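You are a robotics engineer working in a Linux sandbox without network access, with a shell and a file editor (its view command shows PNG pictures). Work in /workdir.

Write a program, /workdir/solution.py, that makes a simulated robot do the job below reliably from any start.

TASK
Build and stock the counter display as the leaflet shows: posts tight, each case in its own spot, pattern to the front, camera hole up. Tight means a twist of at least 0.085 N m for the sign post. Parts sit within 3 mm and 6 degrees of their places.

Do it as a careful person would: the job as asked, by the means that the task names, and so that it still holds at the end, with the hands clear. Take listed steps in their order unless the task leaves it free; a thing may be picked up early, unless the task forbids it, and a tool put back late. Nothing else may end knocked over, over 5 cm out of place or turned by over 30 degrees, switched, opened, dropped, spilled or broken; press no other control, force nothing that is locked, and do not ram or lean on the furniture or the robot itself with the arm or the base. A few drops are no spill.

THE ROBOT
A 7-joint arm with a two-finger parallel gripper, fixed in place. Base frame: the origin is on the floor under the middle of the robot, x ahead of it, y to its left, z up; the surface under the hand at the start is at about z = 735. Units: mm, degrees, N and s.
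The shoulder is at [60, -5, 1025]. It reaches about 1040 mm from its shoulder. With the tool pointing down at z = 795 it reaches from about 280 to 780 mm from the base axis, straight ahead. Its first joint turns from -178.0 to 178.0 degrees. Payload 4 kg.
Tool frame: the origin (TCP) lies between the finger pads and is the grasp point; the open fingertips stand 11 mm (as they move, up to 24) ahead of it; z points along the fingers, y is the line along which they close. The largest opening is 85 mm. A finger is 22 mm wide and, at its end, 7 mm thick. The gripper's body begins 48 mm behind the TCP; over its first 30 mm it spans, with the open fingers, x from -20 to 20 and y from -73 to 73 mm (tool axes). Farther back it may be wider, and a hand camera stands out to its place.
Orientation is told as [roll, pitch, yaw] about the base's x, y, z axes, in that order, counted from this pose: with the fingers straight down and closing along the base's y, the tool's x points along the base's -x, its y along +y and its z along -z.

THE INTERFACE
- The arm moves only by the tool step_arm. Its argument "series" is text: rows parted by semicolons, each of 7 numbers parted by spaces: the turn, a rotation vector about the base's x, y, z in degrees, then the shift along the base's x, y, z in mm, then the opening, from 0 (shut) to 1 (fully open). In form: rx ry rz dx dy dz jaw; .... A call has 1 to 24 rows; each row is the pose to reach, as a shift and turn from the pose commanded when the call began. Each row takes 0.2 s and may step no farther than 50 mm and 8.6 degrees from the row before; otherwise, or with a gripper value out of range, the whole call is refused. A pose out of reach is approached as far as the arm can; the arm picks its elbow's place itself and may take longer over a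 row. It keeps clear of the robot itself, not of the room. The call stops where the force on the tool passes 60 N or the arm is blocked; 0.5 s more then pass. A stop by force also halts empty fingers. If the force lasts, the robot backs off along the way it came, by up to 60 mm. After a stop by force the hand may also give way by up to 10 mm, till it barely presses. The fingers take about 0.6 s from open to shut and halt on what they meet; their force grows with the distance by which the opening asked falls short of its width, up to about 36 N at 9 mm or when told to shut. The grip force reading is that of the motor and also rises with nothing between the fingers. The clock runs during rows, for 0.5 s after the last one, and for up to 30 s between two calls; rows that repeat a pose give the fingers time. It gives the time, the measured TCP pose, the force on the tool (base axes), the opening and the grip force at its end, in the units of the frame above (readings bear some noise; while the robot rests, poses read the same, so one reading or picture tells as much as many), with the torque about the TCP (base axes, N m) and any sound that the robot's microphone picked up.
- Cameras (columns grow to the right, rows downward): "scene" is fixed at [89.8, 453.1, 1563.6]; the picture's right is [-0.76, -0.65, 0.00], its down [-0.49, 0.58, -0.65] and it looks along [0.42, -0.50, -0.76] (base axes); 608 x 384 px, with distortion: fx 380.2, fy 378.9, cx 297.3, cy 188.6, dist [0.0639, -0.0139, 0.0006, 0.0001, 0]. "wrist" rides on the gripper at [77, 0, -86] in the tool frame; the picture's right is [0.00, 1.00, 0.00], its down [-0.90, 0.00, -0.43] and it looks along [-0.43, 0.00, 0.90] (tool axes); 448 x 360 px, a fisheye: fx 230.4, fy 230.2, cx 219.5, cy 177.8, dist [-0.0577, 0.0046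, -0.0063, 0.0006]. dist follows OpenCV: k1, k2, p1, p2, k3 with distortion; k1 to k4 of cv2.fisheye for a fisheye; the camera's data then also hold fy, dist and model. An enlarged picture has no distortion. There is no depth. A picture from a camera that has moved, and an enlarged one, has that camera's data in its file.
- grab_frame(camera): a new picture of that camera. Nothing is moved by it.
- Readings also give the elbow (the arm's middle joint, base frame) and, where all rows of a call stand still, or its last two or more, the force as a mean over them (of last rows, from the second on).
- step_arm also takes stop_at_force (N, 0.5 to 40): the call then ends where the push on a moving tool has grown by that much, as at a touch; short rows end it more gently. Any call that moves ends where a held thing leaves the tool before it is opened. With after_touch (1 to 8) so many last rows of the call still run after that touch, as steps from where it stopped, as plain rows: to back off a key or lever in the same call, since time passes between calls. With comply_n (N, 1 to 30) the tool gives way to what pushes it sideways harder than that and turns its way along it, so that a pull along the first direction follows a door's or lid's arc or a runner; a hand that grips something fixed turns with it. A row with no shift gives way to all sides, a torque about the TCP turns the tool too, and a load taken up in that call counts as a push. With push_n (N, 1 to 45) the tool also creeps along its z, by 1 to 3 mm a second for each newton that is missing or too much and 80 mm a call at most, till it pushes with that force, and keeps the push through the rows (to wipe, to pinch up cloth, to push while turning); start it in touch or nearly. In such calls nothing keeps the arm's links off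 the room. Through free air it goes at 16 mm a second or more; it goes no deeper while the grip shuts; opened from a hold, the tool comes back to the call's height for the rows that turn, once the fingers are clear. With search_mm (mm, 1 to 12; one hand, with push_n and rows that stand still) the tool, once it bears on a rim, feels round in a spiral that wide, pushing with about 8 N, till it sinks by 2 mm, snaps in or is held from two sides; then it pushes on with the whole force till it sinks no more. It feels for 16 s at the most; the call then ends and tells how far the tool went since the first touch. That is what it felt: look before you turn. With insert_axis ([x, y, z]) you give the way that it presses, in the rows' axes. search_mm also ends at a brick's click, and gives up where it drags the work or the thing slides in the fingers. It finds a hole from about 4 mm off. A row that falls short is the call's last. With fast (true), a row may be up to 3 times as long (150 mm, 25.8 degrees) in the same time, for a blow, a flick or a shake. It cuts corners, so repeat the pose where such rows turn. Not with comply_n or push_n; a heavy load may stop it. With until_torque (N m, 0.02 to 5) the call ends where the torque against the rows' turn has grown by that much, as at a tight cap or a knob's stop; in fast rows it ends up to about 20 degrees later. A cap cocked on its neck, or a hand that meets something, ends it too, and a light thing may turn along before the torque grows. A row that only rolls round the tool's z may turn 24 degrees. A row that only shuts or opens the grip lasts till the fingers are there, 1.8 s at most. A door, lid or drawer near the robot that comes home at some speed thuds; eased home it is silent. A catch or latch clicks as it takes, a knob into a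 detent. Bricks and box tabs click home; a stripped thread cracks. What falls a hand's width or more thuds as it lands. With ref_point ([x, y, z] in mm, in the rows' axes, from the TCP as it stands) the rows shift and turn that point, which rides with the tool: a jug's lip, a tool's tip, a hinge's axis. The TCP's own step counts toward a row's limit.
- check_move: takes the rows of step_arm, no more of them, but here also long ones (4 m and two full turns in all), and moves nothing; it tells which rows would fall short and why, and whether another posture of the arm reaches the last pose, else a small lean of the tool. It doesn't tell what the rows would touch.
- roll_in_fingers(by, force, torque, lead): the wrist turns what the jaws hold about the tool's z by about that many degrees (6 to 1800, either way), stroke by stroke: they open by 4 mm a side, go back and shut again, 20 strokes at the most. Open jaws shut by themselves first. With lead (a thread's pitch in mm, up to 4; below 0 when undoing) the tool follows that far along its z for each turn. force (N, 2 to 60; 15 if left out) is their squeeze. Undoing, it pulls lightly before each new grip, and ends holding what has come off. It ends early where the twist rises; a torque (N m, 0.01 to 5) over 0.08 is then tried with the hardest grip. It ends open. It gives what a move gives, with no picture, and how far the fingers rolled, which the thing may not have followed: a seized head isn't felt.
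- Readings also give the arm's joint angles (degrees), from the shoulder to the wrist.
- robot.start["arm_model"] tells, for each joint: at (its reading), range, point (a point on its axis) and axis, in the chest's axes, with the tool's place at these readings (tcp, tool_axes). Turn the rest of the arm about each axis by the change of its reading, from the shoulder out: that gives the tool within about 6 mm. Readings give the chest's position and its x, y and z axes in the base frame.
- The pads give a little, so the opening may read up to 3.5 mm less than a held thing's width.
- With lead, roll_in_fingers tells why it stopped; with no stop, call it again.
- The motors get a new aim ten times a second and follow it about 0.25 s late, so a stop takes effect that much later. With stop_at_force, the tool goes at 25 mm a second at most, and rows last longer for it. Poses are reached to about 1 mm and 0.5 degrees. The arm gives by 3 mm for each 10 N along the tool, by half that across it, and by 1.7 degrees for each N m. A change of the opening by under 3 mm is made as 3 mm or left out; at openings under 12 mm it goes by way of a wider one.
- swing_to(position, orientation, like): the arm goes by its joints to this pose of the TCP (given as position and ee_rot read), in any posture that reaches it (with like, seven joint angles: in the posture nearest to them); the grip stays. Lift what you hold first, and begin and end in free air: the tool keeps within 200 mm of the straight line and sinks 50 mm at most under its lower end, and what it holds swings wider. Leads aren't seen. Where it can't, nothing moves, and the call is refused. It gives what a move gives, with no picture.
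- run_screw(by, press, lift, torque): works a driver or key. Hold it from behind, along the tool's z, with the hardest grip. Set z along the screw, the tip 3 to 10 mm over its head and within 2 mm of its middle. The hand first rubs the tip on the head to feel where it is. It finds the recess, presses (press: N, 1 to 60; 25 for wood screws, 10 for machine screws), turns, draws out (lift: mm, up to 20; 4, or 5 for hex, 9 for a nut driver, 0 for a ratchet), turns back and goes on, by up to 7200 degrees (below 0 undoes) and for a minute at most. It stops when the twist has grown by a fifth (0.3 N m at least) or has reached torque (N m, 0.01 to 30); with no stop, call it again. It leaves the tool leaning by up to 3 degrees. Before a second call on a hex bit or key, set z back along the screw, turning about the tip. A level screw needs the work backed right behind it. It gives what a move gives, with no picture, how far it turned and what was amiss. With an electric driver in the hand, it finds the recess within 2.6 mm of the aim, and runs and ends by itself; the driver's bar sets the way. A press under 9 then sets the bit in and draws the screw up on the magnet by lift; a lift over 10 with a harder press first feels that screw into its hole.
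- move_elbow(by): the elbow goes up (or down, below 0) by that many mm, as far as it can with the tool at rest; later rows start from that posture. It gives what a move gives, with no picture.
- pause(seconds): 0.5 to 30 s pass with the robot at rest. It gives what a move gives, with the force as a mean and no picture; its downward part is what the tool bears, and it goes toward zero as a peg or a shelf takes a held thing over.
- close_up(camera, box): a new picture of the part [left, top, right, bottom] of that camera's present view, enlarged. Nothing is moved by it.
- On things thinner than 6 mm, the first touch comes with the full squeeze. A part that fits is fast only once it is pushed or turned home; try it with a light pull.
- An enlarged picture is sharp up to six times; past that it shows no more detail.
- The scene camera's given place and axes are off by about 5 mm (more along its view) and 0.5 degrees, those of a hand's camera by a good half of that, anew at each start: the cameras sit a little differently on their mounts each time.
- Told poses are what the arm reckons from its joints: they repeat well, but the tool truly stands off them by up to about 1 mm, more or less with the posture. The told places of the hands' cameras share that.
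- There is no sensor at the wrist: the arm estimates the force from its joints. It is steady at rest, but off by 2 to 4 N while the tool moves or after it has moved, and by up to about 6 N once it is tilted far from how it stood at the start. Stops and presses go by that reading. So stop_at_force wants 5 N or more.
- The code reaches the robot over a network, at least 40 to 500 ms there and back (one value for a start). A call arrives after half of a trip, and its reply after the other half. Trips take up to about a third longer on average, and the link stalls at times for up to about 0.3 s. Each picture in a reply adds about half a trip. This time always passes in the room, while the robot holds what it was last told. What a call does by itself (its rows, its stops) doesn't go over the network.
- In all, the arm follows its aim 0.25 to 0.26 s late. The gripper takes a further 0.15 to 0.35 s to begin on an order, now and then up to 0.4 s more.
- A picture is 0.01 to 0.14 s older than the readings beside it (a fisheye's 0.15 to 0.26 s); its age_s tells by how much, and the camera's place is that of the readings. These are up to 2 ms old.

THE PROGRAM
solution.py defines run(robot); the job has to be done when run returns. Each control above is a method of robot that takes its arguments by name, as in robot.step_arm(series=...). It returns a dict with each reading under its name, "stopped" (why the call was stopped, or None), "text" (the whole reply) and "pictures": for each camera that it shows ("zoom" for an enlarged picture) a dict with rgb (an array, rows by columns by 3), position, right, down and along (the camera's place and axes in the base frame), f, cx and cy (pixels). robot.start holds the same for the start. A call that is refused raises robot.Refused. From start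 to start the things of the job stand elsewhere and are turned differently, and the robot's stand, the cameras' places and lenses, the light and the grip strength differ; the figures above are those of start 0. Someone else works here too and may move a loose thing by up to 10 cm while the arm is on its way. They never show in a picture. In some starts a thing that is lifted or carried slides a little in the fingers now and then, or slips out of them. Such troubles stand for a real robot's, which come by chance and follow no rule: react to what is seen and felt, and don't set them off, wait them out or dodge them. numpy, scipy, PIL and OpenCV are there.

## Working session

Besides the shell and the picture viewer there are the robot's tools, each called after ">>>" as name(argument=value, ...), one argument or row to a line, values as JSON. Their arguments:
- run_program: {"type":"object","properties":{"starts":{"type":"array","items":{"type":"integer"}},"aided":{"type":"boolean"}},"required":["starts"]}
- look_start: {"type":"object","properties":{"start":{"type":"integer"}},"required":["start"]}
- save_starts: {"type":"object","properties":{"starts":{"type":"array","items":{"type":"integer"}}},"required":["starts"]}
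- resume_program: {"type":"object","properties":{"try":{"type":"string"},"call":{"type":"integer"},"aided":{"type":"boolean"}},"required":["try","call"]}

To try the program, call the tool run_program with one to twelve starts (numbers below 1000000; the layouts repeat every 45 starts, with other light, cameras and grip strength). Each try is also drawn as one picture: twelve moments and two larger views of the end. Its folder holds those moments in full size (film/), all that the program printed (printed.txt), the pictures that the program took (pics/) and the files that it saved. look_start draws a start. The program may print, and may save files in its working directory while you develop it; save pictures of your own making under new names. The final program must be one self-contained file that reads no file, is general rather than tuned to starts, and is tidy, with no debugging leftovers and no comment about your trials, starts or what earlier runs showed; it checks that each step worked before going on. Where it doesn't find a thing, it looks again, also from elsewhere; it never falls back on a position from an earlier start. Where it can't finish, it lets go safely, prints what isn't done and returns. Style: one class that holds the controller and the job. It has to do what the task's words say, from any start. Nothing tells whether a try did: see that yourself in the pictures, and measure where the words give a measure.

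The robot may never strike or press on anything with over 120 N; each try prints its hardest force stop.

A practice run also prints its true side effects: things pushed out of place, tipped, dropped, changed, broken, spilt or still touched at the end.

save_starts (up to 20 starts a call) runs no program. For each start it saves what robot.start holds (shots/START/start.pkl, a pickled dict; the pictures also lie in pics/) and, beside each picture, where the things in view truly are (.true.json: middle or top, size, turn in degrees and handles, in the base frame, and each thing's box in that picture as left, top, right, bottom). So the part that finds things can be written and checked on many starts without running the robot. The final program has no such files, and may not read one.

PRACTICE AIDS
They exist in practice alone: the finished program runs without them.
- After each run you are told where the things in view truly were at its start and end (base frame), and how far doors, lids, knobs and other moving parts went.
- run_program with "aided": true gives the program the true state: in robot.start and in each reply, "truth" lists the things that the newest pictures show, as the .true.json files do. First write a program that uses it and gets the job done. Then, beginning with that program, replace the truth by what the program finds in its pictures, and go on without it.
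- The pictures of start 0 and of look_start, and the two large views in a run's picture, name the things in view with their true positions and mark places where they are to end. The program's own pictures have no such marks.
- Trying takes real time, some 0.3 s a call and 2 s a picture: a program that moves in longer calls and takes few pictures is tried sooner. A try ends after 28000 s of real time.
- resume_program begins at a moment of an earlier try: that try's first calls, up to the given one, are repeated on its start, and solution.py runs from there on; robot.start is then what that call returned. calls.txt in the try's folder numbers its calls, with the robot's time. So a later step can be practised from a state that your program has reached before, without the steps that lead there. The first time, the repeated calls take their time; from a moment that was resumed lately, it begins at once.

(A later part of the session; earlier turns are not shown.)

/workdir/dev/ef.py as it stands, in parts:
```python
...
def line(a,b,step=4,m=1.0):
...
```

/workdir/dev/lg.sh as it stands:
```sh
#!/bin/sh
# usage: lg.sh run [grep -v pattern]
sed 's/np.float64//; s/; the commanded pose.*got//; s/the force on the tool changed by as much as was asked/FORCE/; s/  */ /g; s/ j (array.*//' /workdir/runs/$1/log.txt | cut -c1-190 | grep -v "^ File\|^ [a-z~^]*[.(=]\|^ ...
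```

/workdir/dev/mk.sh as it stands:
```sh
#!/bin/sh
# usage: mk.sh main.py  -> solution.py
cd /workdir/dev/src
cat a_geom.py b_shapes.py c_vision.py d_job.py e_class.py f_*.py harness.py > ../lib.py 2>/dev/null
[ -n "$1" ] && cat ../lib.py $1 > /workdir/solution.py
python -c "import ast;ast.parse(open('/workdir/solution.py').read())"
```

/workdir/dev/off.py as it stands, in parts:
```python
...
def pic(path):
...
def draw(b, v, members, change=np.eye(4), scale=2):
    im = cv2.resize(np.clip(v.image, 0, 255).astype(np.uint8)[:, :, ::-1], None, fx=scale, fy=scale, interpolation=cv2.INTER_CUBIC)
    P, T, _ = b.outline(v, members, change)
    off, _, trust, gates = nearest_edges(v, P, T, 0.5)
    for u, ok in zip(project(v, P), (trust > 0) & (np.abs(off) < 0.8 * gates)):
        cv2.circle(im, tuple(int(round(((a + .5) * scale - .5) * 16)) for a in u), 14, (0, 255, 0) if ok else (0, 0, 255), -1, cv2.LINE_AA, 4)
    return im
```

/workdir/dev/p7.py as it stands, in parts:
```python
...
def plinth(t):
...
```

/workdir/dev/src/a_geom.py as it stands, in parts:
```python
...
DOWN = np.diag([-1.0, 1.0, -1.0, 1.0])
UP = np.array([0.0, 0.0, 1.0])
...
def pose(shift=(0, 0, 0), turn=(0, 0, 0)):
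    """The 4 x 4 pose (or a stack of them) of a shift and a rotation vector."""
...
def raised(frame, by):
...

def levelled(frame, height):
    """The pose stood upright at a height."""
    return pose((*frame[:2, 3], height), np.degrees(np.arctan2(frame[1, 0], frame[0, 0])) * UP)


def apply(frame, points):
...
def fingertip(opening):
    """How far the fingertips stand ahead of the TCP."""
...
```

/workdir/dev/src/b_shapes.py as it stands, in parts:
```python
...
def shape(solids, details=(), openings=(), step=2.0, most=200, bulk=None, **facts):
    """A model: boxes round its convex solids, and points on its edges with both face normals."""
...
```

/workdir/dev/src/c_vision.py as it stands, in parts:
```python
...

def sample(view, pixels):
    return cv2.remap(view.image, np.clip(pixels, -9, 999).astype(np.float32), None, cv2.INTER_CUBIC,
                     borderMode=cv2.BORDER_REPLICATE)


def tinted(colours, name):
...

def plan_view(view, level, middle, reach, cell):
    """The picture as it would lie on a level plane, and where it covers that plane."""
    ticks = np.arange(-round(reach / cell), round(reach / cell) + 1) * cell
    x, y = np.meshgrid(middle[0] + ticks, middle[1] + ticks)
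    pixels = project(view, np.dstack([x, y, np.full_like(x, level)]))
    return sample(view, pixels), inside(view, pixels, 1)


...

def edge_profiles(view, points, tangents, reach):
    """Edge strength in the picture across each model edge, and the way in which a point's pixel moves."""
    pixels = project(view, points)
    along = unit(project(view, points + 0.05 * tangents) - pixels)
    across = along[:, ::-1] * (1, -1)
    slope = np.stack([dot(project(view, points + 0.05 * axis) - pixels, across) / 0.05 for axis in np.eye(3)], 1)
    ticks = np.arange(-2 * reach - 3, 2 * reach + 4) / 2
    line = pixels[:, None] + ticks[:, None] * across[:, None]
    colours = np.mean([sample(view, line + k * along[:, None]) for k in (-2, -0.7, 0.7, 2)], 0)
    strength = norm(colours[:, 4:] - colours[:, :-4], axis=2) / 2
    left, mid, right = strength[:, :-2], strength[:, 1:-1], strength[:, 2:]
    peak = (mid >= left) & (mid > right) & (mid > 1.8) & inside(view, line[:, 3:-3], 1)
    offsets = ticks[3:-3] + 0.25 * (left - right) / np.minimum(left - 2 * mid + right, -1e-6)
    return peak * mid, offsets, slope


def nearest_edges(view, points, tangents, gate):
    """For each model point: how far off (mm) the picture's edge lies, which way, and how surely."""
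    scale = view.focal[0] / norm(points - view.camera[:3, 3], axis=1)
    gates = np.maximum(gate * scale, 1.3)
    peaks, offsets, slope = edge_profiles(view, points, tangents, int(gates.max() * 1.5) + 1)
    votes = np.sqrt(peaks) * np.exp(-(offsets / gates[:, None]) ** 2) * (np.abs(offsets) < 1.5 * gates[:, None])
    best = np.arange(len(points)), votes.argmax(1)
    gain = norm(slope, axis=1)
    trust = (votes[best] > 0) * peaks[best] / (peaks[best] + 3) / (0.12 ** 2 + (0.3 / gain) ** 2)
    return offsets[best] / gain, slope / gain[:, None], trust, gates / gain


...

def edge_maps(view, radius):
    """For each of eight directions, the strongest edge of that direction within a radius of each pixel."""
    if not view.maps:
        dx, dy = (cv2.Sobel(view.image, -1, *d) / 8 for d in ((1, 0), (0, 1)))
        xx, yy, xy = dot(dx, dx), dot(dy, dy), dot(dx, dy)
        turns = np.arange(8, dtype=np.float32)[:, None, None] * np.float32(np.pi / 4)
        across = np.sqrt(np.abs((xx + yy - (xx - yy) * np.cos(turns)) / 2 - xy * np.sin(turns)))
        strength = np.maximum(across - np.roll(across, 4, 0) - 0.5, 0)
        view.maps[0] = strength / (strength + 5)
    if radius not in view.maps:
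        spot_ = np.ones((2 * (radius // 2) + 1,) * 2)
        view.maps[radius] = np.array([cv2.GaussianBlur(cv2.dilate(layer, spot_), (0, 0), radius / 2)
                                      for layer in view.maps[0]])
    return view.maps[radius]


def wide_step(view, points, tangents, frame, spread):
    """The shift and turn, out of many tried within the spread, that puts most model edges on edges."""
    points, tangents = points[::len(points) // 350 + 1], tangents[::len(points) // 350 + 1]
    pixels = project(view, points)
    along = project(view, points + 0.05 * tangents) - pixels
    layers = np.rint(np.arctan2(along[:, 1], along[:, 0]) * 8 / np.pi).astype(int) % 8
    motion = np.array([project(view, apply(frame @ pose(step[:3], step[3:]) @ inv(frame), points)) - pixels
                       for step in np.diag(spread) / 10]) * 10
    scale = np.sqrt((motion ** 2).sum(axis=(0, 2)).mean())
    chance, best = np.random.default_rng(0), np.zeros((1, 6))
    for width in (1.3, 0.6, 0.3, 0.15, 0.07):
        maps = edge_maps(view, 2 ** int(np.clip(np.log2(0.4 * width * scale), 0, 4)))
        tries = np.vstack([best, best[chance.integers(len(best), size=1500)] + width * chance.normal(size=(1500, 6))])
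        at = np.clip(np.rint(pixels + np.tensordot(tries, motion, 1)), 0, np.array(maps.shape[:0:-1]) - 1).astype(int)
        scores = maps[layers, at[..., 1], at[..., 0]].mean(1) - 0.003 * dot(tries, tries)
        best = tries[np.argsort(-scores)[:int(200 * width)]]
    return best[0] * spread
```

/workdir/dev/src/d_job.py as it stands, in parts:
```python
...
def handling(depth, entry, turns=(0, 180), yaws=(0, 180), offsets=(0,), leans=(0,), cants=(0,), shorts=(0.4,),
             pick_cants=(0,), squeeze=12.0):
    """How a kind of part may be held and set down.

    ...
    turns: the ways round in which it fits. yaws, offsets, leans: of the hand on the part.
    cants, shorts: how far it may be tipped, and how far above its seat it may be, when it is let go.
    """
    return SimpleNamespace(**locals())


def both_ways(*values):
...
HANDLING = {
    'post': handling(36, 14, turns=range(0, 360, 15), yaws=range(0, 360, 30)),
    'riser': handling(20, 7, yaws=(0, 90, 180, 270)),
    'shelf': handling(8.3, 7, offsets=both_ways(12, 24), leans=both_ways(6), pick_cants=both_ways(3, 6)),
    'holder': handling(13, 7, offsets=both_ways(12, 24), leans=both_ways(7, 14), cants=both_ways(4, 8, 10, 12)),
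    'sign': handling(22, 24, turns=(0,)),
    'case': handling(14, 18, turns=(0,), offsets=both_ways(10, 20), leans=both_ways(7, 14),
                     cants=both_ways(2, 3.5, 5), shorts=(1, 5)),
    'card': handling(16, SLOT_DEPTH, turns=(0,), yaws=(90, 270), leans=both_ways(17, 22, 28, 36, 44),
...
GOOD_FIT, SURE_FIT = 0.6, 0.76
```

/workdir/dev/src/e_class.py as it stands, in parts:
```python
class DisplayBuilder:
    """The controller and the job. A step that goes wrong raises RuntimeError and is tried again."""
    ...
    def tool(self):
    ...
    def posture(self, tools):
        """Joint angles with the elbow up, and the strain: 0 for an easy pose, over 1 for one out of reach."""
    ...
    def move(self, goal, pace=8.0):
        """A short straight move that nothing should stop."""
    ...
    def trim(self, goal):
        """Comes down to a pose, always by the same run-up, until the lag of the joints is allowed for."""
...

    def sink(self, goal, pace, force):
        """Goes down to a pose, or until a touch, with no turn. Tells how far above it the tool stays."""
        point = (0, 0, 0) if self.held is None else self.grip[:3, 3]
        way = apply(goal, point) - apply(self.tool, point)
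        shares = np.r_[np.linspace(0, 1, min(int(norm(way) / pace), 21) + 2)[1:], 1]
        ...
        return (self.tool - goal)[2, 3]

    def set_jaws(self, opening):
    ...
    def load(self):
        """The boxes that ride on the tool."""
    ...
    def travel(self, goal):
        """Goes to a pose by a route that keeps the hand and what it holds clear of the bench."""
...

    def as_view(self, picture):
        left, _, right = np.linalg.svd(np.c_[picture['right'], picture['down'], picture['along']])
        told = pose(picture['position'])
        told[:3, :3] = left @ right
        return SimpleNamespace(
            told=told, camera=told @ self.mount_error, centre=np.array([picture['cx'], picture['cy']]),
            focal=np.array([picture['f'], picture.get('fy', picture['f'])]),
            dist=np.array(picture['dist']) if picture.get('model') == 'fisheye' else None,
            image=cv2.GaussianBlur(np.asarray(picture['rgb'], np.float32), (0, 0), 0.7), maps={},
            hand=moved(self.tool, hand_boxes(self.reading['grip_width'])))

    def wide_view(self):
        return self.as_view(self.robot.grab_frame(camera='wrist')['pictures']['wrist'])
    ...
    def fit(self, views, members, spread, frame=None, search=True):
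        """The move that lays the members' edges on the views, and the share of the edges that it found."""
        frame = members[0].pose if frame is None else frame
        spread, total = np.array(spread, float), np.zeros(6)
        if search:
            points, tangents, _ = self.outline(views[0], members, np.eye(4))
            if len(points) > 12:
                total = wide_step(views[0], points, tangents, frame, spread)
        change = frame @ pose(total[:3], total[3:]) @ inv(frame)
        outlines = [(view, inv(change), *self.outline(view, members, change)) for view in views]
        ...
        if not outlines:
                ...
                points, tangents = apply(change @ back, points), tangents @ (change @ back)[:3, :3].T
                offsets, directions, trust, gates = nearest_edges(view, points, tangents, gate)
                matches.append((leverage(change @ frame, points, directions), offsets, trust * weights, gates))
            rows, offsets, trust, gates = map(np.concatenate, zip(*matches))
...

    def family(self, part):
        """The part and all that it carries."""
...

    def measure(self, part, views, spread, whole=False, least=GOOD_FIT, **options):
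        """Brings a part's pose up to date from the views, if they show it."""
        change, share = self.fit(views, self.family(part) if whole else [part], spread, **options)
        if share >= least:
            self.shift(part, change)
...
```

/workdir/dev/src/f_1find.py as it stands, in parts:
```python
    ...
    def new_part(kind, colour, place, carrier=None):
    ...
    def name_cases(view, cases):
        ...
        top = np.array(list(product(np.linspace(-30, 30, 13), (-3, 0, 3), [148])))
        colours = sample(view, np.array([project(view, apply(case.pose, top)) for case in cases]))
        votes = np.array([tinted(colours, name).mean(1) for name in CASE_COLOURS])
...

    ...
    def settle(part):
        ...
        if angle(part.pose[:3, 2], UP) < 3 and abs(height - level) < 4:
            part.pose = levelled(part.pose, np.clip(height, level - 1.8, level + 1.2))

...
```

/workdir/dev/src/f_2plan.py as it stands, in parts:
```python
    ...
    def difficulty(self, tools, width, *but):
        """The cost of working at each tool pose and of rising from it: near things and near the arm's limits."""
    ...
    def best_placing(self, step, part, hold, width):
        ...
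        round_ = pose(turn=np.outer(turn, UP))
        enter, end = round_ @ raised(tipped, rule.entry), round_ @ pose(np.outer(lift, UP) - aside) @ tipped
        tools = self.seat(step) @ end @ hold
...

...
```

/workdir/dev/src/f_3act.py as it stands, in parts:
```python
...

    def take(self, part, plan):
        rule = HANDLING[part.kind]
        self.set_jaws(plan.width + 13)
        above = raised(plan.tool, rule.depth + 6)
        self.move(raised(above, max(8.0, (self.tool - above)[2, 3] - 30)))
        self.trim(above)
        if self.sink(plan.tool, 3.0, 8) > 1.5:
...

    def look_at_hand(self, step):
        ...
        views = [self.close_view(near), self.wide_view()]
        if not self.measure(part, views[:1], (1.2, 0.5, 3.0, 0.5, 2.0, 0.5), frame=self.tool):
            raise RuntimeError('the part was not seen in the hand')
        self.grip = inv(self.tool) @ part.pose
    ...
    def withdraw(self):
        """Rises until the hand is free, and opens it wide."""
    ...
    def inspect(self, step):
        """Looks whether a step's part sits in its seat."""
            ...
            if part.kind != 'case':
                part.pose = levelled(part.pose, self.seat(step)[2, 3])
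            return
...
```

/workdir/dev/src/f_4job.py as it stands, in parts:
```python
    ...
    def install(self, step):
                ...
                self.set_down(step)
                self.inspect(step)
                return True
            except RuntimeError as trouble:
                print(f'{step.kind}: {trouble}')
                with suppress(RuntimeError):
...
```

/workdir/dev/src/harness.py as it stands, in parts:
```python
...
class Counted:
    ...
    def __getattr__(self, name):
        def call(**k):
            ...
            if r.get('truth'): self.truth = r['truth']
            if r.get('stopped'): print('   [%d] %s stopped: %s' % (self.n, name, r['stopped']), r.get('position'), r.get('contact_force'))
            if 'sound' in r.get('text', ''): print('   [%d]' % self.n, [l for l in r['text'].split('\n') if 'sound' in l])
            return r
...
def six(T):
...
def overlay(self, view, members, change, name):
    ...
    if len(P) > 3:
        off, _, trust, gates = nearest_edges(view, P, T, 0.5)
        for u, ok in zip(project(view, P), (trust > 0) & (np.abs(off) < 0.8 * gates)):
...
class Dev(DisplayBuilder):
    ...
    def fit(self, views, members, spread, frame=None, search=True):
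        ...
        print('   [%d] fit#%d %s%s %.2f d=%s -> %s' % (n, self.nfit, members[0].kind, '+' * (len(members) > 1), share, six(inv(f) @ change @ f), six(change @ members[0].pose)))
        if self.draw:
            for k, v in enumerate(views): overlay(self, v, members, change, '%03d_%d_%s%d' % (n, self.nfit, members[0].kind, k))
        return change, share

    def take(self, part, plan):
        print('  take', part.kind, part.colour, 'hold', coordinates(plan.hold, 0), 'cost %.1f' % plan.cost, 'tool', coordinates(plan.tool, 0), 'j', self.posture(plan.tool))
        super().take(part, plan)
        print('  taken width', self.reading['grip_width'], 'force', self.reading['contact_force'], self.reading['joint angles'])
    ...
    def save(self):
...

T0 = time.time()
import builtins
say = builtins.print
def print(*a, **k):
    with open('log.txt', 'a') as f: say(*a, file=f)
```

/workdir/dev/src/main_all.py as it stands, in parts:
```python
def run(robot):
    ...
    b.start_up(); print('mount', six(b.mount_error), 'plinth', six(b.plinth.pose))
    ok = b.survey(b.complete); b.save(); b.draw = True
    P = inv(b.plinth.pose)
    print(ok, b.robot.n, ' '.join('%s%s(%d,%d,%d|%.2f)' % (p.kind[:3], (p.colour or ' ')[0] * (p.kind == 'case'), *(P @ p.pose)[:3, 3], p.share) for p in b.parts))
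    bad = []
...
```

```bash
cd /workdir/dev; cat >> off.py <<'EOF'
def pic_of(run, call):
    d = '/workdir/runs/' + run
    looks = [int(l.split()[0]) for l in open(d + '/calls.txt') if 'close_up' in l or 'grab_frame' in l]
    files = sorted((f for f in glob.glob(d + '/pics/*.png') if not os.path.basename(f).startswith('000')), key=lambda f: int(os.path.basename(f).split('_')[0]))
    return files[looks.index(call)]
def quiet():
    lib.print = lambda *a, **k: None
EOF
python - <<'EOF'
from off import *
a=cv2.imread('../runs/024_start1/ov/115_117_case0.jpg')[20:420,360:540]
b=cv2.resize(cv2.imread(pic_of('024_start1',115)),None,fx=2,fy=2,interpolation=cv2.INTER_CUBIC)[20:420,360:540]
b=np.clip((b/255.)**0.55*255,0,255).astype(np.uint8)
c=cv2.imread(pic_of('023_start1',503))[60:270,170:448]
c=cv2.resize(c,None,fx=800/210/1.2,fy=800/210/1.2,interpolation=cv2.INTER_CUBIC)
o=np.zeros((800,720+c.shape[1],3),np.uint8)
o[:,:720]=cv2.resize(np.hstack([a,b]),None,fx=2,fy=2,interpolation=cv2.INTER_CUBIC); o[:c.shape[0],720:]=c
cv2.imwrite('/workdir/tmp/m.png',cv2.resize(o,None,fx=.8,fy=.8,interpolation=cv2.INTER_AREA))
EOF
```

```text
(no output)
```

View /workdir/tmp/m.png

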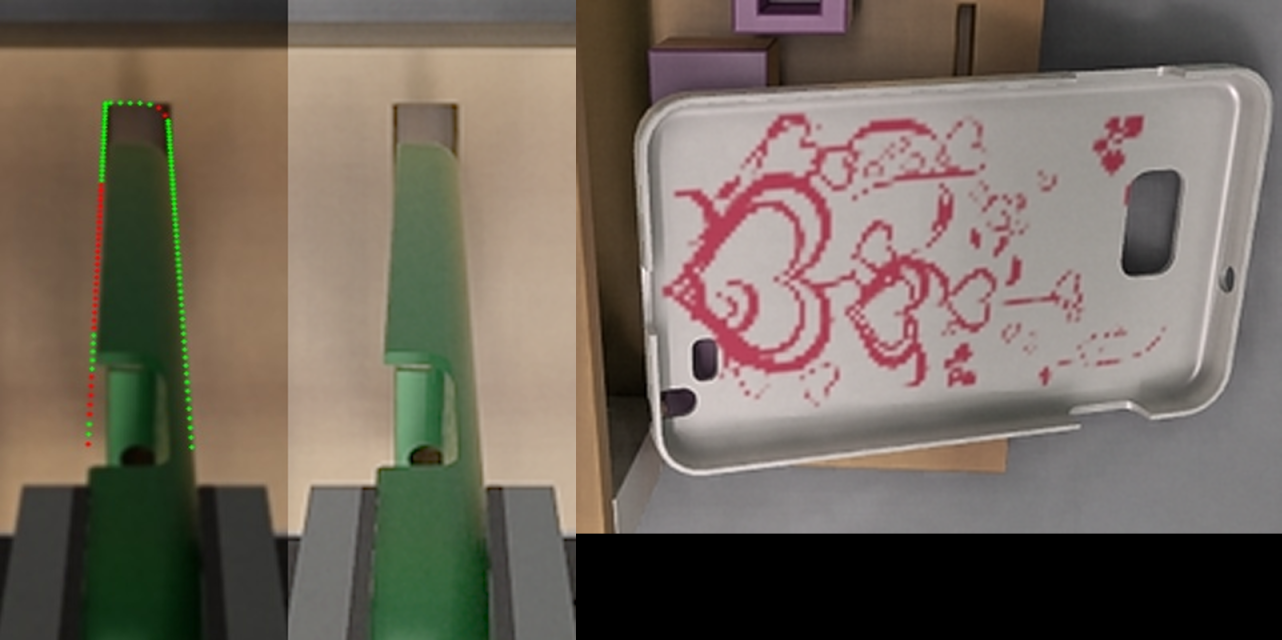

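```bash
cd /workdir/dev/src; python - <<'EOF'
def sub(p, *pairs):
    s=open(p).read()
    for a,b in zip(pairs[::2],pairs[1::2]):
        assert s.count(a)==1,(p,a,s.count(a))
        s=s.replace(a,b)
    open(p,'w').write(s)
sub('a_geom.py','''def levelled(frame, height):
    """The pose stood upright at a height."""
    return pose((*frame[:2, 3], height), np.degrees(np.arctan2(frame[1, 0], frame[0, 0])) * UP)
''','''def levelled(frame, height, top=0.0):
    """The pose stood upright at a height, under the point that lies so far up its z."""
    return pose((*apply(frame, top * UP)[:2], height), np.degrees(np.arctan2(frame[1, 0], frame[0, 0])) * UP)
''')
sub('c_vision.py','''def plan_view(''','''def favour(view, colour):
    """How much an edge counts at each pixel: most beside the colour that is looked for."""
    if colour not in view.maps:
        wanted = tinted(view.image, colour) if colour else np.ones(view.image.shape[:2])
        wanted = cv2.morphologyEx(wanted.astype(np.float32), cv2.MORPH_OPEN, np.ones((2, 2)))
        view.maps[colour] = 0.25 + 0.75 * cv2.dilate(wanted, np.ones((7, 7)))
    return view.maps[colour]


def plan_view(''',
'''def sample(view, pixels):
    return cv2.remap(view.image, np.clip''','''def sample(image, pixels):
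    return cv2.remap(image, np.clip''',
"return sample(view, pixels), inside","return sample(view.image, pixels), inside",
"def edge_profiles(view, points, tangents, reach):","def edge_profiles(view, points, tangents, reach, colour):",
"[sample(view, line + k","[sample(view.image, line + k",
"    return peak * mid, offsets, slope","    return peak * mid * sample(favour(view, colour), line[:, 3:-3]) ** 2, offsets, slope",
"def nearest_edges(view, points, tangents, gate):","def nearest_edges(view, points, tangents, gate, colour):",
"int(gates.max() * 1.5) + 1)","int(gates.max() * 1.5) + 1, colour)",
"def edge_maps(view, radius):","def edge_maps(view, radius, colour):",
"    if not view.maps:\n","    if 0 not in view.maps:\n",
'''    if radius not in view.maps:
        spot_ = np.ones((2 * (radius // 2) + 1,) * 2)
        view.maps[radius] = np.array([cv2.GaussianBlur(cv2.dilate(layer, spot_), (0, 0), radius / 2)
                                      for layer in view.maps[0]])
    return view.maps[radius]
''','''    if (radius, colour) not in view.maps:
        square = np.ones((2 * (radius // 2) + 1,) * 2)
        view.maps[radius, colour] = np.array([cv2.GaussianBlur(cv2.dilate(layer, square), (0, 0), radius / 2)
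                                              for layer in view.maps[0] * favour(view, colour)])
    return view.maps[radius, colour]
''',
"def wide_step(view, points, tangents, frame, spread):","def wide_step(view, points, tangents, frame, spread, colour):",
"0, 4)))\n        tries","0, 4)), colour)\n        tries")
sub('e_class.py',"        spread, total = np.array(spread, float), np.zeros(6)\n","        spread, total = np.array(spread, float), np.zeros(6)\n        colour = members[0].colour if len(members) == 1 and members[0].colour != 'wood' else None\n",
"tangents, frame, spread)\n","tangents, frame, spread, colour)\n","points, tangents, gate)\n","points, tangents, gate, colour)\n")
sub('f_1find.py',"colours = sample(view, np.array(","colours = sample(view.image, np.array(",
"level - 1.8, level + 1.2))","level - 1.8, level + 1.2), part.shape.face[2])")
sub('d_job.py',"pick_cants=(0,), squeeze=12.0):","pick_cants=(0,), squeeze=12.0, bias=0.0, wobble=0.6):",
'''when it is let go.
''','''when it is let go.
    bias: how far behind the middle of its slot it enters best. wobble: how far it may tip between the pads.
''',
'''    'case': handling(14, 18, turns=(0,), offsets=both_ways(10, 20), leans=both_ways(7, 14),
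                     cants=both_ways(2, 3.5, 5), shorts=(1, 5)),''','''    'case': handling(22, 18, turns=(0,), offsets=(33,), leans=both_ways(7, 14, 21), cants=both_ways(2, 3.5, 5, 6),
                     shorts=(1, 5), bias=-0.6, wobble=1.5),''')
sub('f_2plan.py',"enter, end = round_ @ raised(tipped, rule.entry), round_ @ pose(np.outer(lift, UP) - aside) @ tipped",
"enter = round_ @ pose((0, rule.bias, rule.entry)) @ tipped\n        end = round_ @ pose(np.outer(lift, UP) - aside) @ tipped")
sub('f_3act.py','''        if not self.measure(part, views[:1], (1.2, 0.5, 3.0, 0.5, 2.0, 0.5), frame=self.tool):
''','''        rule = HANDLING[part.kind]
        pads = self.tool @ pose((fingertip(self.width) - rule.depth / 2) * UP)
        if not any(self.measure(part, views[:1], (wide, 0.4, 2.5 * wide, rule.wobble, 1.5 * wide, 0.5), frame=pads,
                                least=least) for wide, least in ((1.2, 0.8), (4, 0.72))):
''',
"levelled(part.pose, self.seat(step)[2, 3])","levelled(part.pose, self.seat(step)[2, 3], part.shape.face[2])")
open('f_3act.py','a').write('''
    def straighten(self, step):
        """A case tips forward in its holder. Rocking it back sets its foot to the front wall, and it stays upright."""
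        case, seat = step.part, self.seat(step)
        if apply(inv(self.plinth.pose @ step.seat) @ case.pose, case.shape.face[2] / 2 * UP)[1] > -2.2:
            return
        opening, height = 36.0, case.shape.face[2] - 10
        tools = np.array([[seat @ pose((0, face - 11, height + fingertip(opening)), yaw * UP) @ DOWN
                           for yaw in (90, 270)] for face in (-23, 8)])
        costs = sum(self.difficulty(pair, opening, case) for pair in tools)
        costs += 0.01 * np.abs(self.posture(tools[0])[0][:, 6] - self.reading['joint angles'][6])
        free, pushed = tools[:, costs.argmin()]
        self.set_jaws(opening)
        self.travel(raised(free, 25))
        self.trim(free)
        self.move(pushed, 2.5)
        self.move(free, 2.0)
        case.pose = seat @ pose((0, -0.8, 0), (1, 0, 0))
        self.withdraw()
        self.inspect(step)
''')
sub('f_4job.py',"                self.inspect(step)\n","                self.inspect(step)\n                if step.kind == 'case':\n                    self.straighten(step)\n")
sub('harness.py',"nearest_edges(view, P, T, 0.5)","nearest_edges(view, P, T, 0.5, None)",
'''        if self.draw:
''','''        if self.draw:
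            os.makedirs('fits', exist_ok=True)
            index = lambda q: next((i for i, p in enumerate(self.parts) if p is q), None)
            strip = lambda p: dict(kind=p.kind, colour=p.colour, pose=p.pose.copy())
            pickle.dump(dict(parts=[strip(p) for p in self.parts if not any(p is m for m in members)], members=[strip(m) for m in members], keep_out=self.keep_out, spread=spread, frame=f, search=search, change=change, share=share, held=members[0] is self.held,
                             views=[{a: b for a, b in v.__dict__.items() if a not in ('image', 'maps')} for v in views]), open('fits/%03d_%d_%s.pkl' % (n, self.nfit, members[0].kind), 'wb'))
''',
"    def take(self, part, plan):\n",'''    def as_view(self, picture):
        v = super().as_view(picture); v.call = getattr(self.robot, 'n', 0)
        return v

    def look_at_hand(self, step):
        before = self.grip
        super().look_at_hand(step)
        d = six(self.grip @ inv(before)); d[:3] = (inv(before) @ np.r_[0, 0, 0, 1] - inv(self.grip) @ np.r_[0, 0, 0, 1])[:3]
        if norm(d[:3]) > 3 or norm(d[3:]) > 3: note(self, 'slid %s' % d.round(1))

    def take(self, part, plan):
''',
"print('   [%d] %s stopped: %s' % (self.n, name, r['stopped']), r.get('position'), r.get('contact_force'))","print('   [%d] %s stopped: %s' % (self.n, name, r['stopped']), r.get('position'), r.get('contact_force'))\n            if 'left the' in (r.get('stopped') or ''): NOTES.append('[%d] LEFT' % self.n)",
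"T0 = time.time()\n",'''NOTES = []


def note(b, text):
    NOTES.append('[%d] %s' % (b.robot.n, text)); print('  NOTE', text)


T0 = time.time()
''',
"    with open('log.txt', 'a') as f: say(*a, file=f)","    with open('log.txt', 'a') as f: say(*a, file=f)\n    if len(a) == 1 and isinstance(a[0], str) and a[0].split(':')[0] in HANDLING: NOTES.append(a[0][:70])",
"    def sink(self, goal, pace, force):\n        left = super().sink(goal, pace, force)\n","    def sink(self, goal, pace, force):\n        left = super().sink(goal, pace, force)\n        if left > 2.5 + 6 * (self.held is not None and self.held.kind == 'post'): note(self, 'caught %.0f' % left)\n")
sub('main_all.py',"        b.save()\n        if b.held","        b.save()\n        if NOTES: say(k, step.kind, *NOTES); NOTES.clear()\n        if b.held")
sub('../off.py',"nearest_edges(v, P, T, 0.5)","nearest_edges(v, P, T, 0.5, None)")
EOF
cat >> ../off.py <<'EOF'
def load_fit(path):
    """-> builder, views, members, record"""
    d = pickle.load(open(path, 'rb')); run = path.split('/')[-3]
    b = DisplayBuilder.__new__(DisplayBuilder); b.keep_out = d['keep_out']
    members = [b.new_part(p['kind'], p['colour'], p['pose']) for p in d['members']]
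    b.parts = [b.new_part(p['kind'], p['colour'], p['pose']) for p in d['parts']] + members
    views = []
    for v in d['views']:
        v = SimpleNamespace(**v, maps={})
        v.image = cv2.GaussianBlur(np.asarray(cv2.imread(pic_of(run, v.call))[:, :, ::-1], np.float32), (0, 0), 0.7); views.append(v)
    return b, views, members, d
EOF
../mk.sh main_all.py; cd ..; python - <<'EOF'
from off import *
quiet()
b = load(sorted(glob.glob('../runs/024_start1/st/*.pkl'))[0])
moves = {int(l.split()[0]): l for l in open('../runs/024_start1/moves.txt')}
import re
for call in (104,115):
    l = moves[call-1]; L = [eval(x) for x in re.findall(r'\[[^\]]*\]', l)]
    b.reading = dict(position=L[0], ee_rot=L[1], grip_width=11.5)
    v = b.as_view(pic(pic_of('024_start1', call)))
    part = [p for p in b.parts if p.colour=='green'][0]
    part.pose = b.tool @ inv(pose((33,0,151.5),180*UP)@DOWN)
    pads = b.tool@pose(13*UP)
    for wide in (1.2,4):
        ch, sh = b.fit([v],[part],(wide,.4,2.5*wide,1.5,1.5*wide,.5),frame=pads)
        print(call, wide, '%.2f'%sh, six(inv(pads)@ch@pads))
EOF
```

```text
104 1.2 0.88 [-0.16  0.08 -2.06  0.33 -0.5   0.35]
104 4 0.86 [ 0.43  0.1   1.16  0.38 -0.62  0.69]
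115 1.2 0.85 [ 0.02 -0.09 -0.14  0.47 -0.41  0.76]
115 4 0.73 [ 1.24 -0.2   6.36  0.44 -1.61  1.  ]
```

```bash
cd /workdir/dev/src; cat > ../sub.py <<'EOF'
def sub(p, *pairs):
    p = '/workdir/dev/src/' + p
    s=open(p).read()
    for a,b in zip(pairs[::2],pairs[1::2]):
        assert s.count(a)==1,(p,a,s.count(a))
        s=s.replace(a,b)
    open(p,'w').write(s)
EOF
cd ..; python - <<'EOF'
from sub import sub
sub('f_3act.py','''        if not any(self.measure(part, views[:1], (wide, 0.4, 2.5 * wide, rule.wobble, 1.5 * wide, 0.5), frame=pads,
                                least=least) for wide, least in ((1.2, 0.8), (4, 0.72))):
''','''        spreads = [(wide, 0.4, 2.5 * wide, rule.wobble, 1.5 * wide, 0.5) for wide in (1.2, 2.5, 5)]
        if not self.measure(part, views[:1], *spreads, frame=pads, least=0.7):
''')
sub('e_class.py','''    def measure(self, part, views, spread, whole=False, least=GOOD_FIT, **options):
        """Brings a part's pose up to date from the views, if they show it."""
        change, share = self.fit(views, self.family(part) if whole else [part], spread, **options)
''','''    def measure(self, part, views, *spreads, whole=False, least=GOOD_FIT, **options):
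        """Brings a part's pose up to date if the views show it, searching ever wider while the fit is poor."""
        change, share = np.eye(4), -1.0
        for spread in spreads:
            if share < 0.85:
                wider = self.fit(views, self.family(part) if whole else [part], spread, **options)
                change, share = wider if wider[1] > share + 0.03 else (change, share)
''')
EOF
./mk.sh main_all.py
```

```text
(no output)
```

>>> run_program(
  starts=[1,2,3,4],
)

```text
start 1: the program ran to its end; ended at 2098 s after 913 calls; force stops 0; side effects: none; picture: runs/025_start1/film.png
truly, at the start (base frame, mm): display plinth middle [371.0, 379.0, 756.0], turned -45.0 degrees; white riser middle [510.0, 52.0, 774.0], turned -52.0 degrees; white riser middle [397.0, 69.0, 774.0], turned 0.0 degrees; display shelf middle [260.0, 270.0, 749.0], turned -45.0 degrees; header sign middle [627.0, 133.0, 782.0], turned 45.0 degrees; yellow price card middle [493.0, 162.0, 770.0], turned -45.0 degrees; red offer card middle [529.0, 197.0, 770.0], turned -45.0 degrees; purple case holder middle [90.0, 425.0, 754.0], turned 125.0 degrees; teal wave phone case middle [92.0, 630.0, 822.0], turned -45.0 degrees; purple case holder middle [117.0, 465.0, 754.0], turned -45.0 degrees; orange dotted phone case middle [-15.0, 525.0, 822.0], turned -45.0 degrees; purple case holder middle [153.0, 501.0, 754.0], turned -45.0 degrees; yellow star phone case middle [128.0, 665.0, 822.0], turned -45.0 degrees; purple case holder middle [188.0, 536.0, 754.0], turned -45.0 degrees; white heart phone case middle [21.0, 560.0, 822.0], turned -45.0 degrees; purple case holder middle [224.0, 571.0, 754.0], turned -45.0 degrees
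truly, at the end (base frame, mm): display plinth middle [371.0, 380.0, 756.0], turned -45.0 degrees; white riser middle [497.0, 294.0, 792.0], turned -45.0 degrees; white riser middle [286.0, 506.0, 792.0], turned 135.0 degrees; display shelf middle [391.0, 400.0, 827.0], turned 135.0 degrees; header sign middle [422.0, 430.0, 1019.0], turned 135.0 degrees; yellow price card middle [270.0, 384.0, 772.0], turned -45.0 degrees; red offer card middle [376.0, 279.0, 772.0], turned -45.0 degrees; purple case holder middle [279.0, 430.0, 772.0], turned -46.0 degrees; teal wave phone case middle [320.0, 471.0, 912.0], turned -45.0 degrees; purple case holder middle [350.0, 359.0, 772.0], turned 135.0 degrees; orange dotted phone case middle [392.0, 400.0, 912.0], turned -44.0 degrees; purple case holder middle [462.0, 329.0, 842.0], turned -44.0 degrees; yellow star phone case middle [463.0, 329.0, 912.0], turned -44.0 degrees; purple case holder middle [391.0, 400.0, 842.0], turned 136.0 degrees; white heart phone case middle [280.0, 429.0, 842.0], turned -46.0 degrees; purple case holder middle [320.0, 471.0, 842.0], turned 135.0 degrees
3 riser [138] slid [ 0.3 -1.  -4.2  0.2 -0.4  0.1]
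5 holder [194] slid [-1.9  0.9  5.6  0.1  0.7  0. ]
6 holder [219] LEFT holder: the way was stopped: stopped in row 4: the held thing left the holder: the part does not sit right
7 holder holder: the part does not sit right [342] caught 3 [351] caught 10
9 holder [419] caught 3
10 holder holder: the part was not found holder: the part was not found holder: the part was not found
14 case [690] caught 17
15 case [725] caught 17 [736] caught 17 [744] caught 18 [751] caught 4
16 case [804] caught 16 [811] caught 16 [820] caught 16
19 card [899] caught 8
not done: [10, 17]

start 2: the program ran to its end; ended at 344 s after 88 calls; force stops 0; side effects: show post1 is still touched; picture: runs/025_start2/film.png
truly, at the start (base frame, mm): display plinth middle [438.0, 375.0, 756.0], turned -45.0 degrees; white riser middle [457.0, 125.0, 774.0], turned -25.0 degrees; white riser middle [547.0, 16.0, 774.0], turned -38.0 degrees; display shelf middle [329.0, 265.0, 749.0], turned -45.0 degrees; header sign middle [697.0, 131.0, 782.0], turned 45.0 degrees; yellow price card middle [562.0, 159.0, 770.0], turned -45.0 degrees; red offer card middle [598.0, 194.0, 770.0], turned -45.0 degrees; purple case holder middle [148.0, 424.0, 754.0], turned -45.0 degrees; teal wave phone case middle [158.0, 624.0, 822.0], turned -45.0 degrees; purple case holder middle [184.0, 460.0, 754.0], turned -45.0 degrees; orange dotted phone case middle [51.0, 518.0, 822.0], turned -45.0 degrees; purple case holder middle [219.0, 495.0, 754.0], turned -45.0 degrees; yellow star phone case middle [193.0, 660.0, 822.0], turned -45.0 degrees; purple case holder middle [255.0, 530.0, 754.0], turned -45.0 degrees; white heart phone case middle [87.0, 553.0, 822.0], turned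 -45.0 degrees; purple case holder middle [349.0, 652.0, 753.0], turned -99.0 degrees
truly, at the end (base frame, mm): display plinth middle [459.0, 387.0, 756.0], turned -50.0 degrees; white riser middle [457.0, 125.0, 774.0], turned -25.0 degrees; white riser middle [547.0, 16.0, 774.0], turned -38.0 degrees; display shelf middle [329.0, 265.0, 749.0], turned -45.0 degrees; header sign middle [697.0, 131.0, 782.0], turned 45.0 degrees; yellow price card middle [562.0, 159.0, 770.0], turned -45.0 degrees; red offer card middle [598.0, 194.0, 770.0], turned -45.0 degrees; purple case holder middle [148.0, 424.0, 754.0], turned -45.0 degrees; teal wave phone case middle [158.0, 624.0, 822.0], turned -45.0 degrees; purple case holder middle [184.0, 460.0, 754.0], turned -45.0 degrees; orange dotted phone case middle [51.0, 518.0, 822.0], turned -45.0 degrees; purple case holder middle [219.0, 495.0, 754.0], turned -45.0 degrees; yellow star phone case middle [193.0, 660.0, 822.0], turned -45.0 degrees; purple case holder middle [255.0, 530.0, 754.0], turned -45.0 degrees; white heart phone case middle [87.0, 553.0, 822.0], turned -45.0 degrees; purple case holder middle [349.0, 652.0, 753.0], turned -99.0 degrees
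0 post post: the post did not get tight post: the plinth was not seen post: the plinth was not seen
still holding at step 0
not done: [0]

start 3: the program ran to its end; ended at 1587 s after 739 calls; force stops 0; side effects: show orange is still touched; picture: runs/025_start3/film.png
truly, at the start (base frame, mm): display plinth middle [483.0, -170.0, 756.0], turned -90.0 degrees; white riser middle [320.0, -399.0, 774.0], turned -5.0 degrees; white riser middle [362.0, -522.0, 774.0], turned 4.0 degrees; display shelf middle [315.0, -177.0, 749.0], turned -89.0 degrees; header sign middle [491.0, -525.0, 782.0], turned 0.0 degrees; yellow price card middle [417.0, -410.0, 770.0], turned -90.0 degrees; red offer card middle [467.0, -410.0, 770.0], turned -90.0 degrees; purple case holder middle [314.0, 71.0, 754.0], turned -90.0 degrees; teal wave phone case middle [463.0, 205.0, 822.0], turned -90.0 degrees; purple case holder middle [364.0, 70.0, 754.0], turned -90.0 degrees; orange dotted phone case middle [313.0, 206.0, 822.0], turned -90.0 degrees; purple case holder middle [414.0, 70.0, 754.0], turned -90.0 degrees; yellow star phone case middle [513.0, 204.0, 822.0], turned -90.0 degrees; purple case holder middle [464.0, 70.0, 754.0], turned -90.0 degrees; white heart phone case middle [363.0, 205.0, 822.0], turned -90.0 degrees; purple case holder middle [687.0, -45.0, 748.0], turned -151.0 degrees
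truly, at the end (base frame, mm): display plinth middle [485.0, -170.0, 756.0], turned -90.0 degrees; white riser middle [512.0, -19.0, 792.0], turned -89.0 degrees; white riser middle [515.0, -319.0, 792.0], turned -89.0 degrees; display shelf middle [513.0, -169.0, 827.0], turned 91.0 degrees; header sign middle [556.0, -168.0, 1019.0], turned 91.0 degrees; yellow price card middle [417.0, -410.0, 770.0], turned -90.0 degrees; red offer card middle [467.0, -410.0, 770.0], turned -90.0 degrees; purple case holder middle [456.0, -270.0, 772.0], turned 90.0 degrees; teal wave phone case middle [510.0, -69.0, 912.0], turned -89.0 degrees; purple case holder middle [455.0, -170.0, 772.0], turned 90.0 degrees; orange dotted phone case middle [504.0, -173.0, 948.0], turned -89.0 degrees; purple case holder middle [454.0, -70.0, 772.0], turned 90.0 degrees; yellow star phone case middle [513.0, 204.0, 822.0], turned -90.0 degrees; purple case holder middle [515.0, -269.0, 842.0], turned -89.0 degrees; white heart phone case middle [363.0, 205.0, 822.0], turned -90.0 degrees; purple case holder middle [513.0, -170.0, 842.0], turned 91.0 degrees
5 holder holder: the fingers did not close on the part
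6 holder holder: the part does not sit right [274] caught 3 holder: the part does not sit right [308] caught 4 holder: the part does not sit right
7 holder holder: the part does not sit right [371] slid [-0.7 -0.6 -2.9  0.1 -1.  -0.1] [375] caught 3 [383] caught 3 holder: the part does not sit right holder: the part does not sit right
13 case [585] caught 10 [596] caught 10 [603] caught 10 [610] caught 10 [620] caught 10 [628] caught 9 case: the part did not go in [637] caught 9 [645] caught 10 [655] caught 9 [666] caught 13 [676] caught 11 [684] caught 11 case: the part did not go in [693] caught 9 [703] caught 10 [714] caught 10 [721] caught 13 [729] caught 11 [737] caught 10 case: the part did not go in
still holding at step 13
not done: [6, 7, 13]

start 4: the program ran to its end; ended at 1438 s after 592 calls; force stops 0; side effects: show blue is still touched; picture: runs/025_start4/film.png
truly, at the start (base frame, mm): display plinth middle [444.0, 317.0, 756.0], turned -33.0 degrees; white riser middle [566.0, -40.0, 774.0], turned 56.0 degrees; white riser middle [483.0, -26.0, 774.0], turned 63.0 degrees; display shelf middle [329.0, 194.0, 749.0], turned -45.0 degrees; header sign middle [697.0, 60.0, 782.0], turned 45.0 degrees; yellow price card middle [562.0, 88.0, 770.0], turned -45.0 degrees; red offer card middle [598.0, 124.0, 770.0], turned -45.0 degrees; purple case holder middle [148.0, 354.0, 754.0], turned -45.0 degrees; teal wave phone case middle [158.0, 553.0, 822.0], turned -45.0 degrees; purple case holder middle [184.0, 389.0, 754.0], turned -45.0 degrees; orange dotted phone case middle [51.0, 447.0, 822.0], turned -45.0 degrees; purple case holder middle [219.0, 424.0, 754.0], turned -45.0 degrees; yellow star phone case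 middle [193.0, 589.0, 822.0], turned -45.0 degrees; purple case holder middle [255.0, 460.0, 754.0], turned -45.0 degrees; white heart phone case middle [87.0, 483.0, 822.0], turned -45.0 degrees; purple case holder middle [290.0, 495.0, 754.0], turned -45.0 degrees
truly, at the end (base frame, mm): display plinth middle [444.0, 318.0, 756.0], turned -33.0 degrees; white riser middle [585.0, 261.0, 792.0], turned -33.0 degrees; white riser middle [333.0, 423.0, 792.0], turned -33.0 degrees; display shelf middle [459.0, 342.0, 827.0], turned 147.0 degrees; header sign middle [483.0, 378.0, 1019.0], turned 147.0 degrees; yellow price card middle [562.0, 88.0, 770.0], turned -45.0 degrees; red offer card middle [598.0, 124.0, 770.0], turned -45.0 degrees; purple case holder middle [459.0, 342.0, 842.0], turned 148.0 degrees; teal wave phone case middle [374.0, 396.0, 912.0], turned -32.0 degrees; purple case holder middle [543.0, 289.0, 842.0], turned -32.0 degrees; orange dotted phone case middle [458.0, 342.0, 912.0], turned -32.0 degrees; purple case holder middle [344.0, 347.0, 772.0], turned 147.0 degrees; yellow star phone case middle [543.0, 289.0, 912.0], turned -32.0 degrees; purple case holder middle [428.0, 293.0, 772.0], turned -33.0 degrees; white heart phone case middle [344.0, 347.0, 842.0], turned -33.0 degrees; purple case holder middle [512.0, 238.0, 772.0], turned 147.0 degrees
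7 holder [266] slid [-2.2  0.2  2.7  0.1  0.8  0.2]
15 case [522] caught 18 [533] caught 16 [543] caught 18
16 case case: there is no free route case: there is no free route case: there is no free route
still holding at step 16
not done: [16]
```

```bash
cd /workdir/dev; ./lg.sh 025_start2 | awk '/=== step 0/,0' | cut -c1-200; sed -n '56,88p' ../runs/025_start2/moves.txt | cut -c1-130
```

```text
=== step 0 post None
 [32] fit#95 tray+ 0.80 d=[ 1.04 -0.86 -0. 0. 0. 0.15] -> [655.57 174.15 756.21 0. 0. -44.78]
 [33] fit#96 post 0.90 d=[-0.17 -1.25 0.04 0.12 -0.06 0. ] -> [640.05 272.33 756.25 0.09 -0.11 -44.78]
 take post None hold [ 0. 0. 223.49 0. -0. -150. ] cost 1.1 tool [639.56 272.18 979.73 0.04 -0.13 165.22]
 sank, left -0.1 F [0.8, -0.4, 0.5]
 taken width 14.0 force [1.8, -0.8, -0.9] [25.1, 50.9, 0.8, 33.9, -1.0, 95.0, -39.4]
 [43] fit#97 post 0.96 d=[-0.25 0.02 -0.7 -0.15 0.1 0. ] -> [429.37 485.61 785.31 0.05 -0.33 60.2 ]
 [43] fit#98 plinth 0.89 d=[ 0.31 -0.01 0.05 0.01 -0. -0.03] -> [438.64 375.12 758.26 0.01 -0.01 -44.87]
 lined up post end [ 0. 0. 0.4 0. 0. 105. ] grip [ 0.22 0.13 222.79 0.08 0.16 -150. ] [45.5, 45.8, -19.7, 46.6, 14.0, 89.2, 30.5]
 sank, left 4.6 F [3.4, 1.0, 5.4]
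 let go at [-85.08 72.74 5.06 0.4 -0.45 104.97] F [3.4, 1.0, 5.4]
 [54] roll_in_fingers stopped: the twist at the wrist rose to the torque asked for [427.9, 484.9, 984.4] [1.0, 0.6, -0.5]
 [55] roll_in_fingers stopped: the grip shut on nothing [428.8, 506.9, 987.5] [3.3, 0.5, -0.6]
 [56] roll_in_fingers stopped: the jaws are shut, and hold nothing [429.3, 507.4, 987.0] [3.1, 0.8, -0.7]
 [57] roll_in_fingers stopped: the jaws are shut, and hold nothing [429.7, 507.8, 986.7] [3.1, 0.8, -0.6]
 [58] roll_in_fingers stopped: the jaws are shut, and hold nothing [429.6, 507.8, 986.7] [2.9, 0.8, -1.0]
 [59] roll_in_fingers stopped: the jaws are shut, and hold nothing [429.6, 507.8, 986.7] [2.9, 0.8, -1.1]
post: the post did not get tight
 [66] fit#99 post 0.12 d=[-0.75 0.08 -0.09 -0.25 -1.57 0. ] -> [429.22 486.08 763.22 0.77 -2.08 60.09]
 [69] fit#100 tray+ 0.84 d=[ 0.76 -1.19 -0. 0. -0. -0.16] -> [655.27 172.77 756.2 0. -0. -44.94]
 [70] fit#101 post 0.91 d=[-1.13 0.82 0.11 0.13 -0.12 -0. ] -> [683.28 230.75 756.32 0.08 -0.16 -44.94]
 take post None hold [ 0. 0. 223.49 0. -0. 120. ] cost 18.3 tool [682.59 230.72 979.8 0.01 -0.18 75.06]
 sank, left -0.0 F [0.0, -0.9, -0.2]
 taken width 14.0 force [1.8, 1.8, -2.9] [26.8, 58.6, 41.2, 20.7, -35.8, 104.7, -118.0]
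 [83] fit#102 post 0.94 d=[-0.21 0.22 0.01 -0.12 0.53 0.01] -> [428.85 486.91 784.51 -0.1 -0.77 150.19]
 [83] fit#103 plinth 0.33 d=[ 0.31 0.37 -0.14 0. 0. -0.12] -> [439.12 375.16 758.06 0. -0. -44.99]
post: the plinth was not seen
 [87] fit#104 post 0.97 d=[ 0.02 -0.03 0.25 -0.06 0.05 -0. ] -> [429.45 485.45 784.35 -0.2 -0.16 150.2 ]
 [87] fit#105 plinth 0.32 d=[0.63 0.29 0.22 0. 0. 0.13] -> [439.29 374.87 758.42 0. 0. -44.73]
post: the plinth was not seen
56 roll_in_fingers 277.5 [429.3, 507.4, 987.0] [0.0, -0.4, 70.5] [3.1, 0.8, -0.7] 0.0 [61.5, 48.2, 22.1, 44.9, -16.5, 88.8, -155.7
57 roll_in_fingers 279.8 [429.7, 507.8, 986.7] [0.0, -0.4, 70.5] [3.1, 0.8, -0.6] 0.0 [61.5, 48.3, 22.1, 44.7, -16.5, 88.8, -155.7
58 roll_in_fingers 282.0 [429.6, 507.8, 986.7] [0.0, -0.4, 70.5] [2.9, 0.8, -1.0] 0.0 [61.5, 48.3, 22.1, 44.8, -16.5, 88.8, -155.7
59 roll_in_fingers 284.3 [429.6, 507.8, 986.7] [0.0, -0.4, 70.4] [2.9, 0.8, -1.1] 0.0 [61.5, 48.3, 22.1, 44.8, -16.5, 88.8, -155.7
60 step_arm 285.9 [428.6, 509.9, 986.3] [0.2, -0.3, 70.6] [1.2, 2.4, -2.4] 7.6 [61.5, 48.6, 22.0, 44.2, -16.6, 89.1, -155.7] 0.000
61 step_arm 288.7 [429.8, 507.7, 1008.9] [0.0, -0.4, 70.4] [2.0, 0.0, -1.9] 8.0 [60.9, 48.3, 22.1, 40.7, -16.5, 92.8, -156.2] -0.0
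62 step_arm 290.7 [429.7, 508.1, 1034.1] [0.0, -0.5, 70.4] [0.8, -0.6, -0.6] 8.0 [60.2, 48.5, 22.1, 35.4, -16.7, 97.5, -157.0] -0.
63 step_arm 292.9 [430.0, 507.7, 1034.1] [0.1, -0.5, 70.6] [0.9, 0.6, -0.4] 85.2 [60.0, 48.5, 22.0, 35.4, -16.8, 97.5, -156.7] 0.0
64 step_arm 294.9 [427.5, 484.9, 1077.6] [-0.5, -0.7, 89.9] [1.3, -0.6, -0.6] 85.2 [58.3, 44.8, 19.1, 34.3, -13.7, 101.4, -137.6] 
65 grab_frame None None None None None None  1
66 close_up None None None None None None  1
67 step_arm 298.6 [361.2, 297.0, 1077.3] [-0.5, -0.4, 89.9] [0.8, 1.0, 0.5] 85.2 [60.0, 15.1, 20.9, 83.8, -5.3, 81.5, -129.1] 0.00
68 step_arm 301.9 [657.8, 236.4, 1072.1] [-0.3, 0.0, 76.6] [-0.3, 0.1, 0.7] 85.2 [23.0, 57.8, 22.8, 7.0, -21.2, 115.5, -123.3] -0.
69 grab_frame None None None None None None  1
70 close_up None None None None None None  1
71 step_arm 305.0 [658.0, 236.1, 1071.7] [-0.3, 0.0, 76.5] [0.0, -0.3, 0.1] 27.2 [22.9, 57.9, 22.8, 6.8, -21.2, 115.6, -123.3] 0.0
72 step_arm 308.2 [680.3, 230.5, 1039.9] [-0.4, -0.1, 74.8] [0.6, 0.1, -1.3] 27.2 [20.9, 62.8, 40.5, 1.1, -40.0, 116.0, -125.2] 0.
73 step_arm 309.2 [680.4, 230.2, 1040.3] [-0.3, -0.2, 74.8] [0.9, -0.2, -1.3] 27.2 [20.9, 62.7, 40.5, 1.2, -40.1, 116.0, -125.2] 0
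74 step_arm 311.6 [682.6, 231.3, 1022.1] [-0.3, -0.3, 74.9] [1.4, 1.1, -0.2] 27.2 [25.4, 59.4, 41.9, 15.6, -37.4, 108.1, -119.7] 0
75 step_arm 313.9 [682.5, 230.2, 1022.3] [-0.3, -0.3, 74.9] [-0.3, 0.2, 0.1] 27.2 [25.5, 59.2, 41.8, 16.1, -37.2, 107.9, -119.4] 0
76 step_arm 316.3 [682.5, 230.7, 1021.1] [-0.3, -0.3, 74.9] [0.1, -1.2, -0.8] 27.2 [25.6, 59.2, 41.6, 16.4, -37.0, 107.7, -119.4] 
77 step_arm 320.1 [683.2, 229.9, 979.8] [-0.3, -0.3, 74.9] [0.0, -0.9, -0.2] 27.2 [29.5, 57.8, 42.0, 29.7, -35.1, 98.3, -115.0] 0.
78 step_arm 321.7 [683.2, 229.9, 980.0] [-0.3, -0.3, 74.9] [-0.3, -0.7, 0.0] 14.0 [29.4, 57.9, 42.0, 29.6, -35.2, 98.4, -115.0] 0.
79 step_arm 325.1 [683.2, 230.5, 1009.9] [-0.3, -0.3, 74.9] [1.8, 1.8, -2.9] 14.0 [26.8, 58.6, 41.2, 20.7, -35.8, 104.7, -118.0] 0
80 step_arm 330.3 [555.6, 357.9, 1009.0] [-0.2, 0.1, 172.5] [0.5, 0.1, 0.2] 14.0 [46.1, 45.7, 28.4, 47.1, -20.0, 90.6, -33.2] -0.5
81 step_arm 335.5 [427.8, 485.1, 1008.0] [0.1, 0.0, -89.8] [2.1, -0.8, -0.6] 14.0 [56.0, 44.3, 8.6, 47.3, -5.9, 88.7, 40.5] -0.246
82 close_up None None None None None None  1
83 grab_frame None None None None None None  1
84 step_arm 339.0 [428.3, 485.5, 1022.6] [0.1, 0.0, -89.8] [1.0, -0.9, -0.6] 14.0 [55.8, 44.4, 8.5, 44.5, -5.9, 91.4, 40.4] 0.000 
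85 step_arm 340.4 [428.6, 485.4, 1008.1] [0.0, -0.5, -89.8] [0.2, -0.6, -1.3] 14.0 [56.8, 44.9, 10.6, 46.3, -7.0, 89.7, 41.0] -0.5
86 close_up None None None None None None  1
87 grab_frame None None None None None None  1
88 step_arm 343.8 [428.3, 485.3, 1022.7] [0.0, -0.5, -89.8] [0.7, -0.9, -3.1] 14.0 [56.6, 44.9, 10.5, 43.6, -7.0, 92.3, 40.9] -0.0
```

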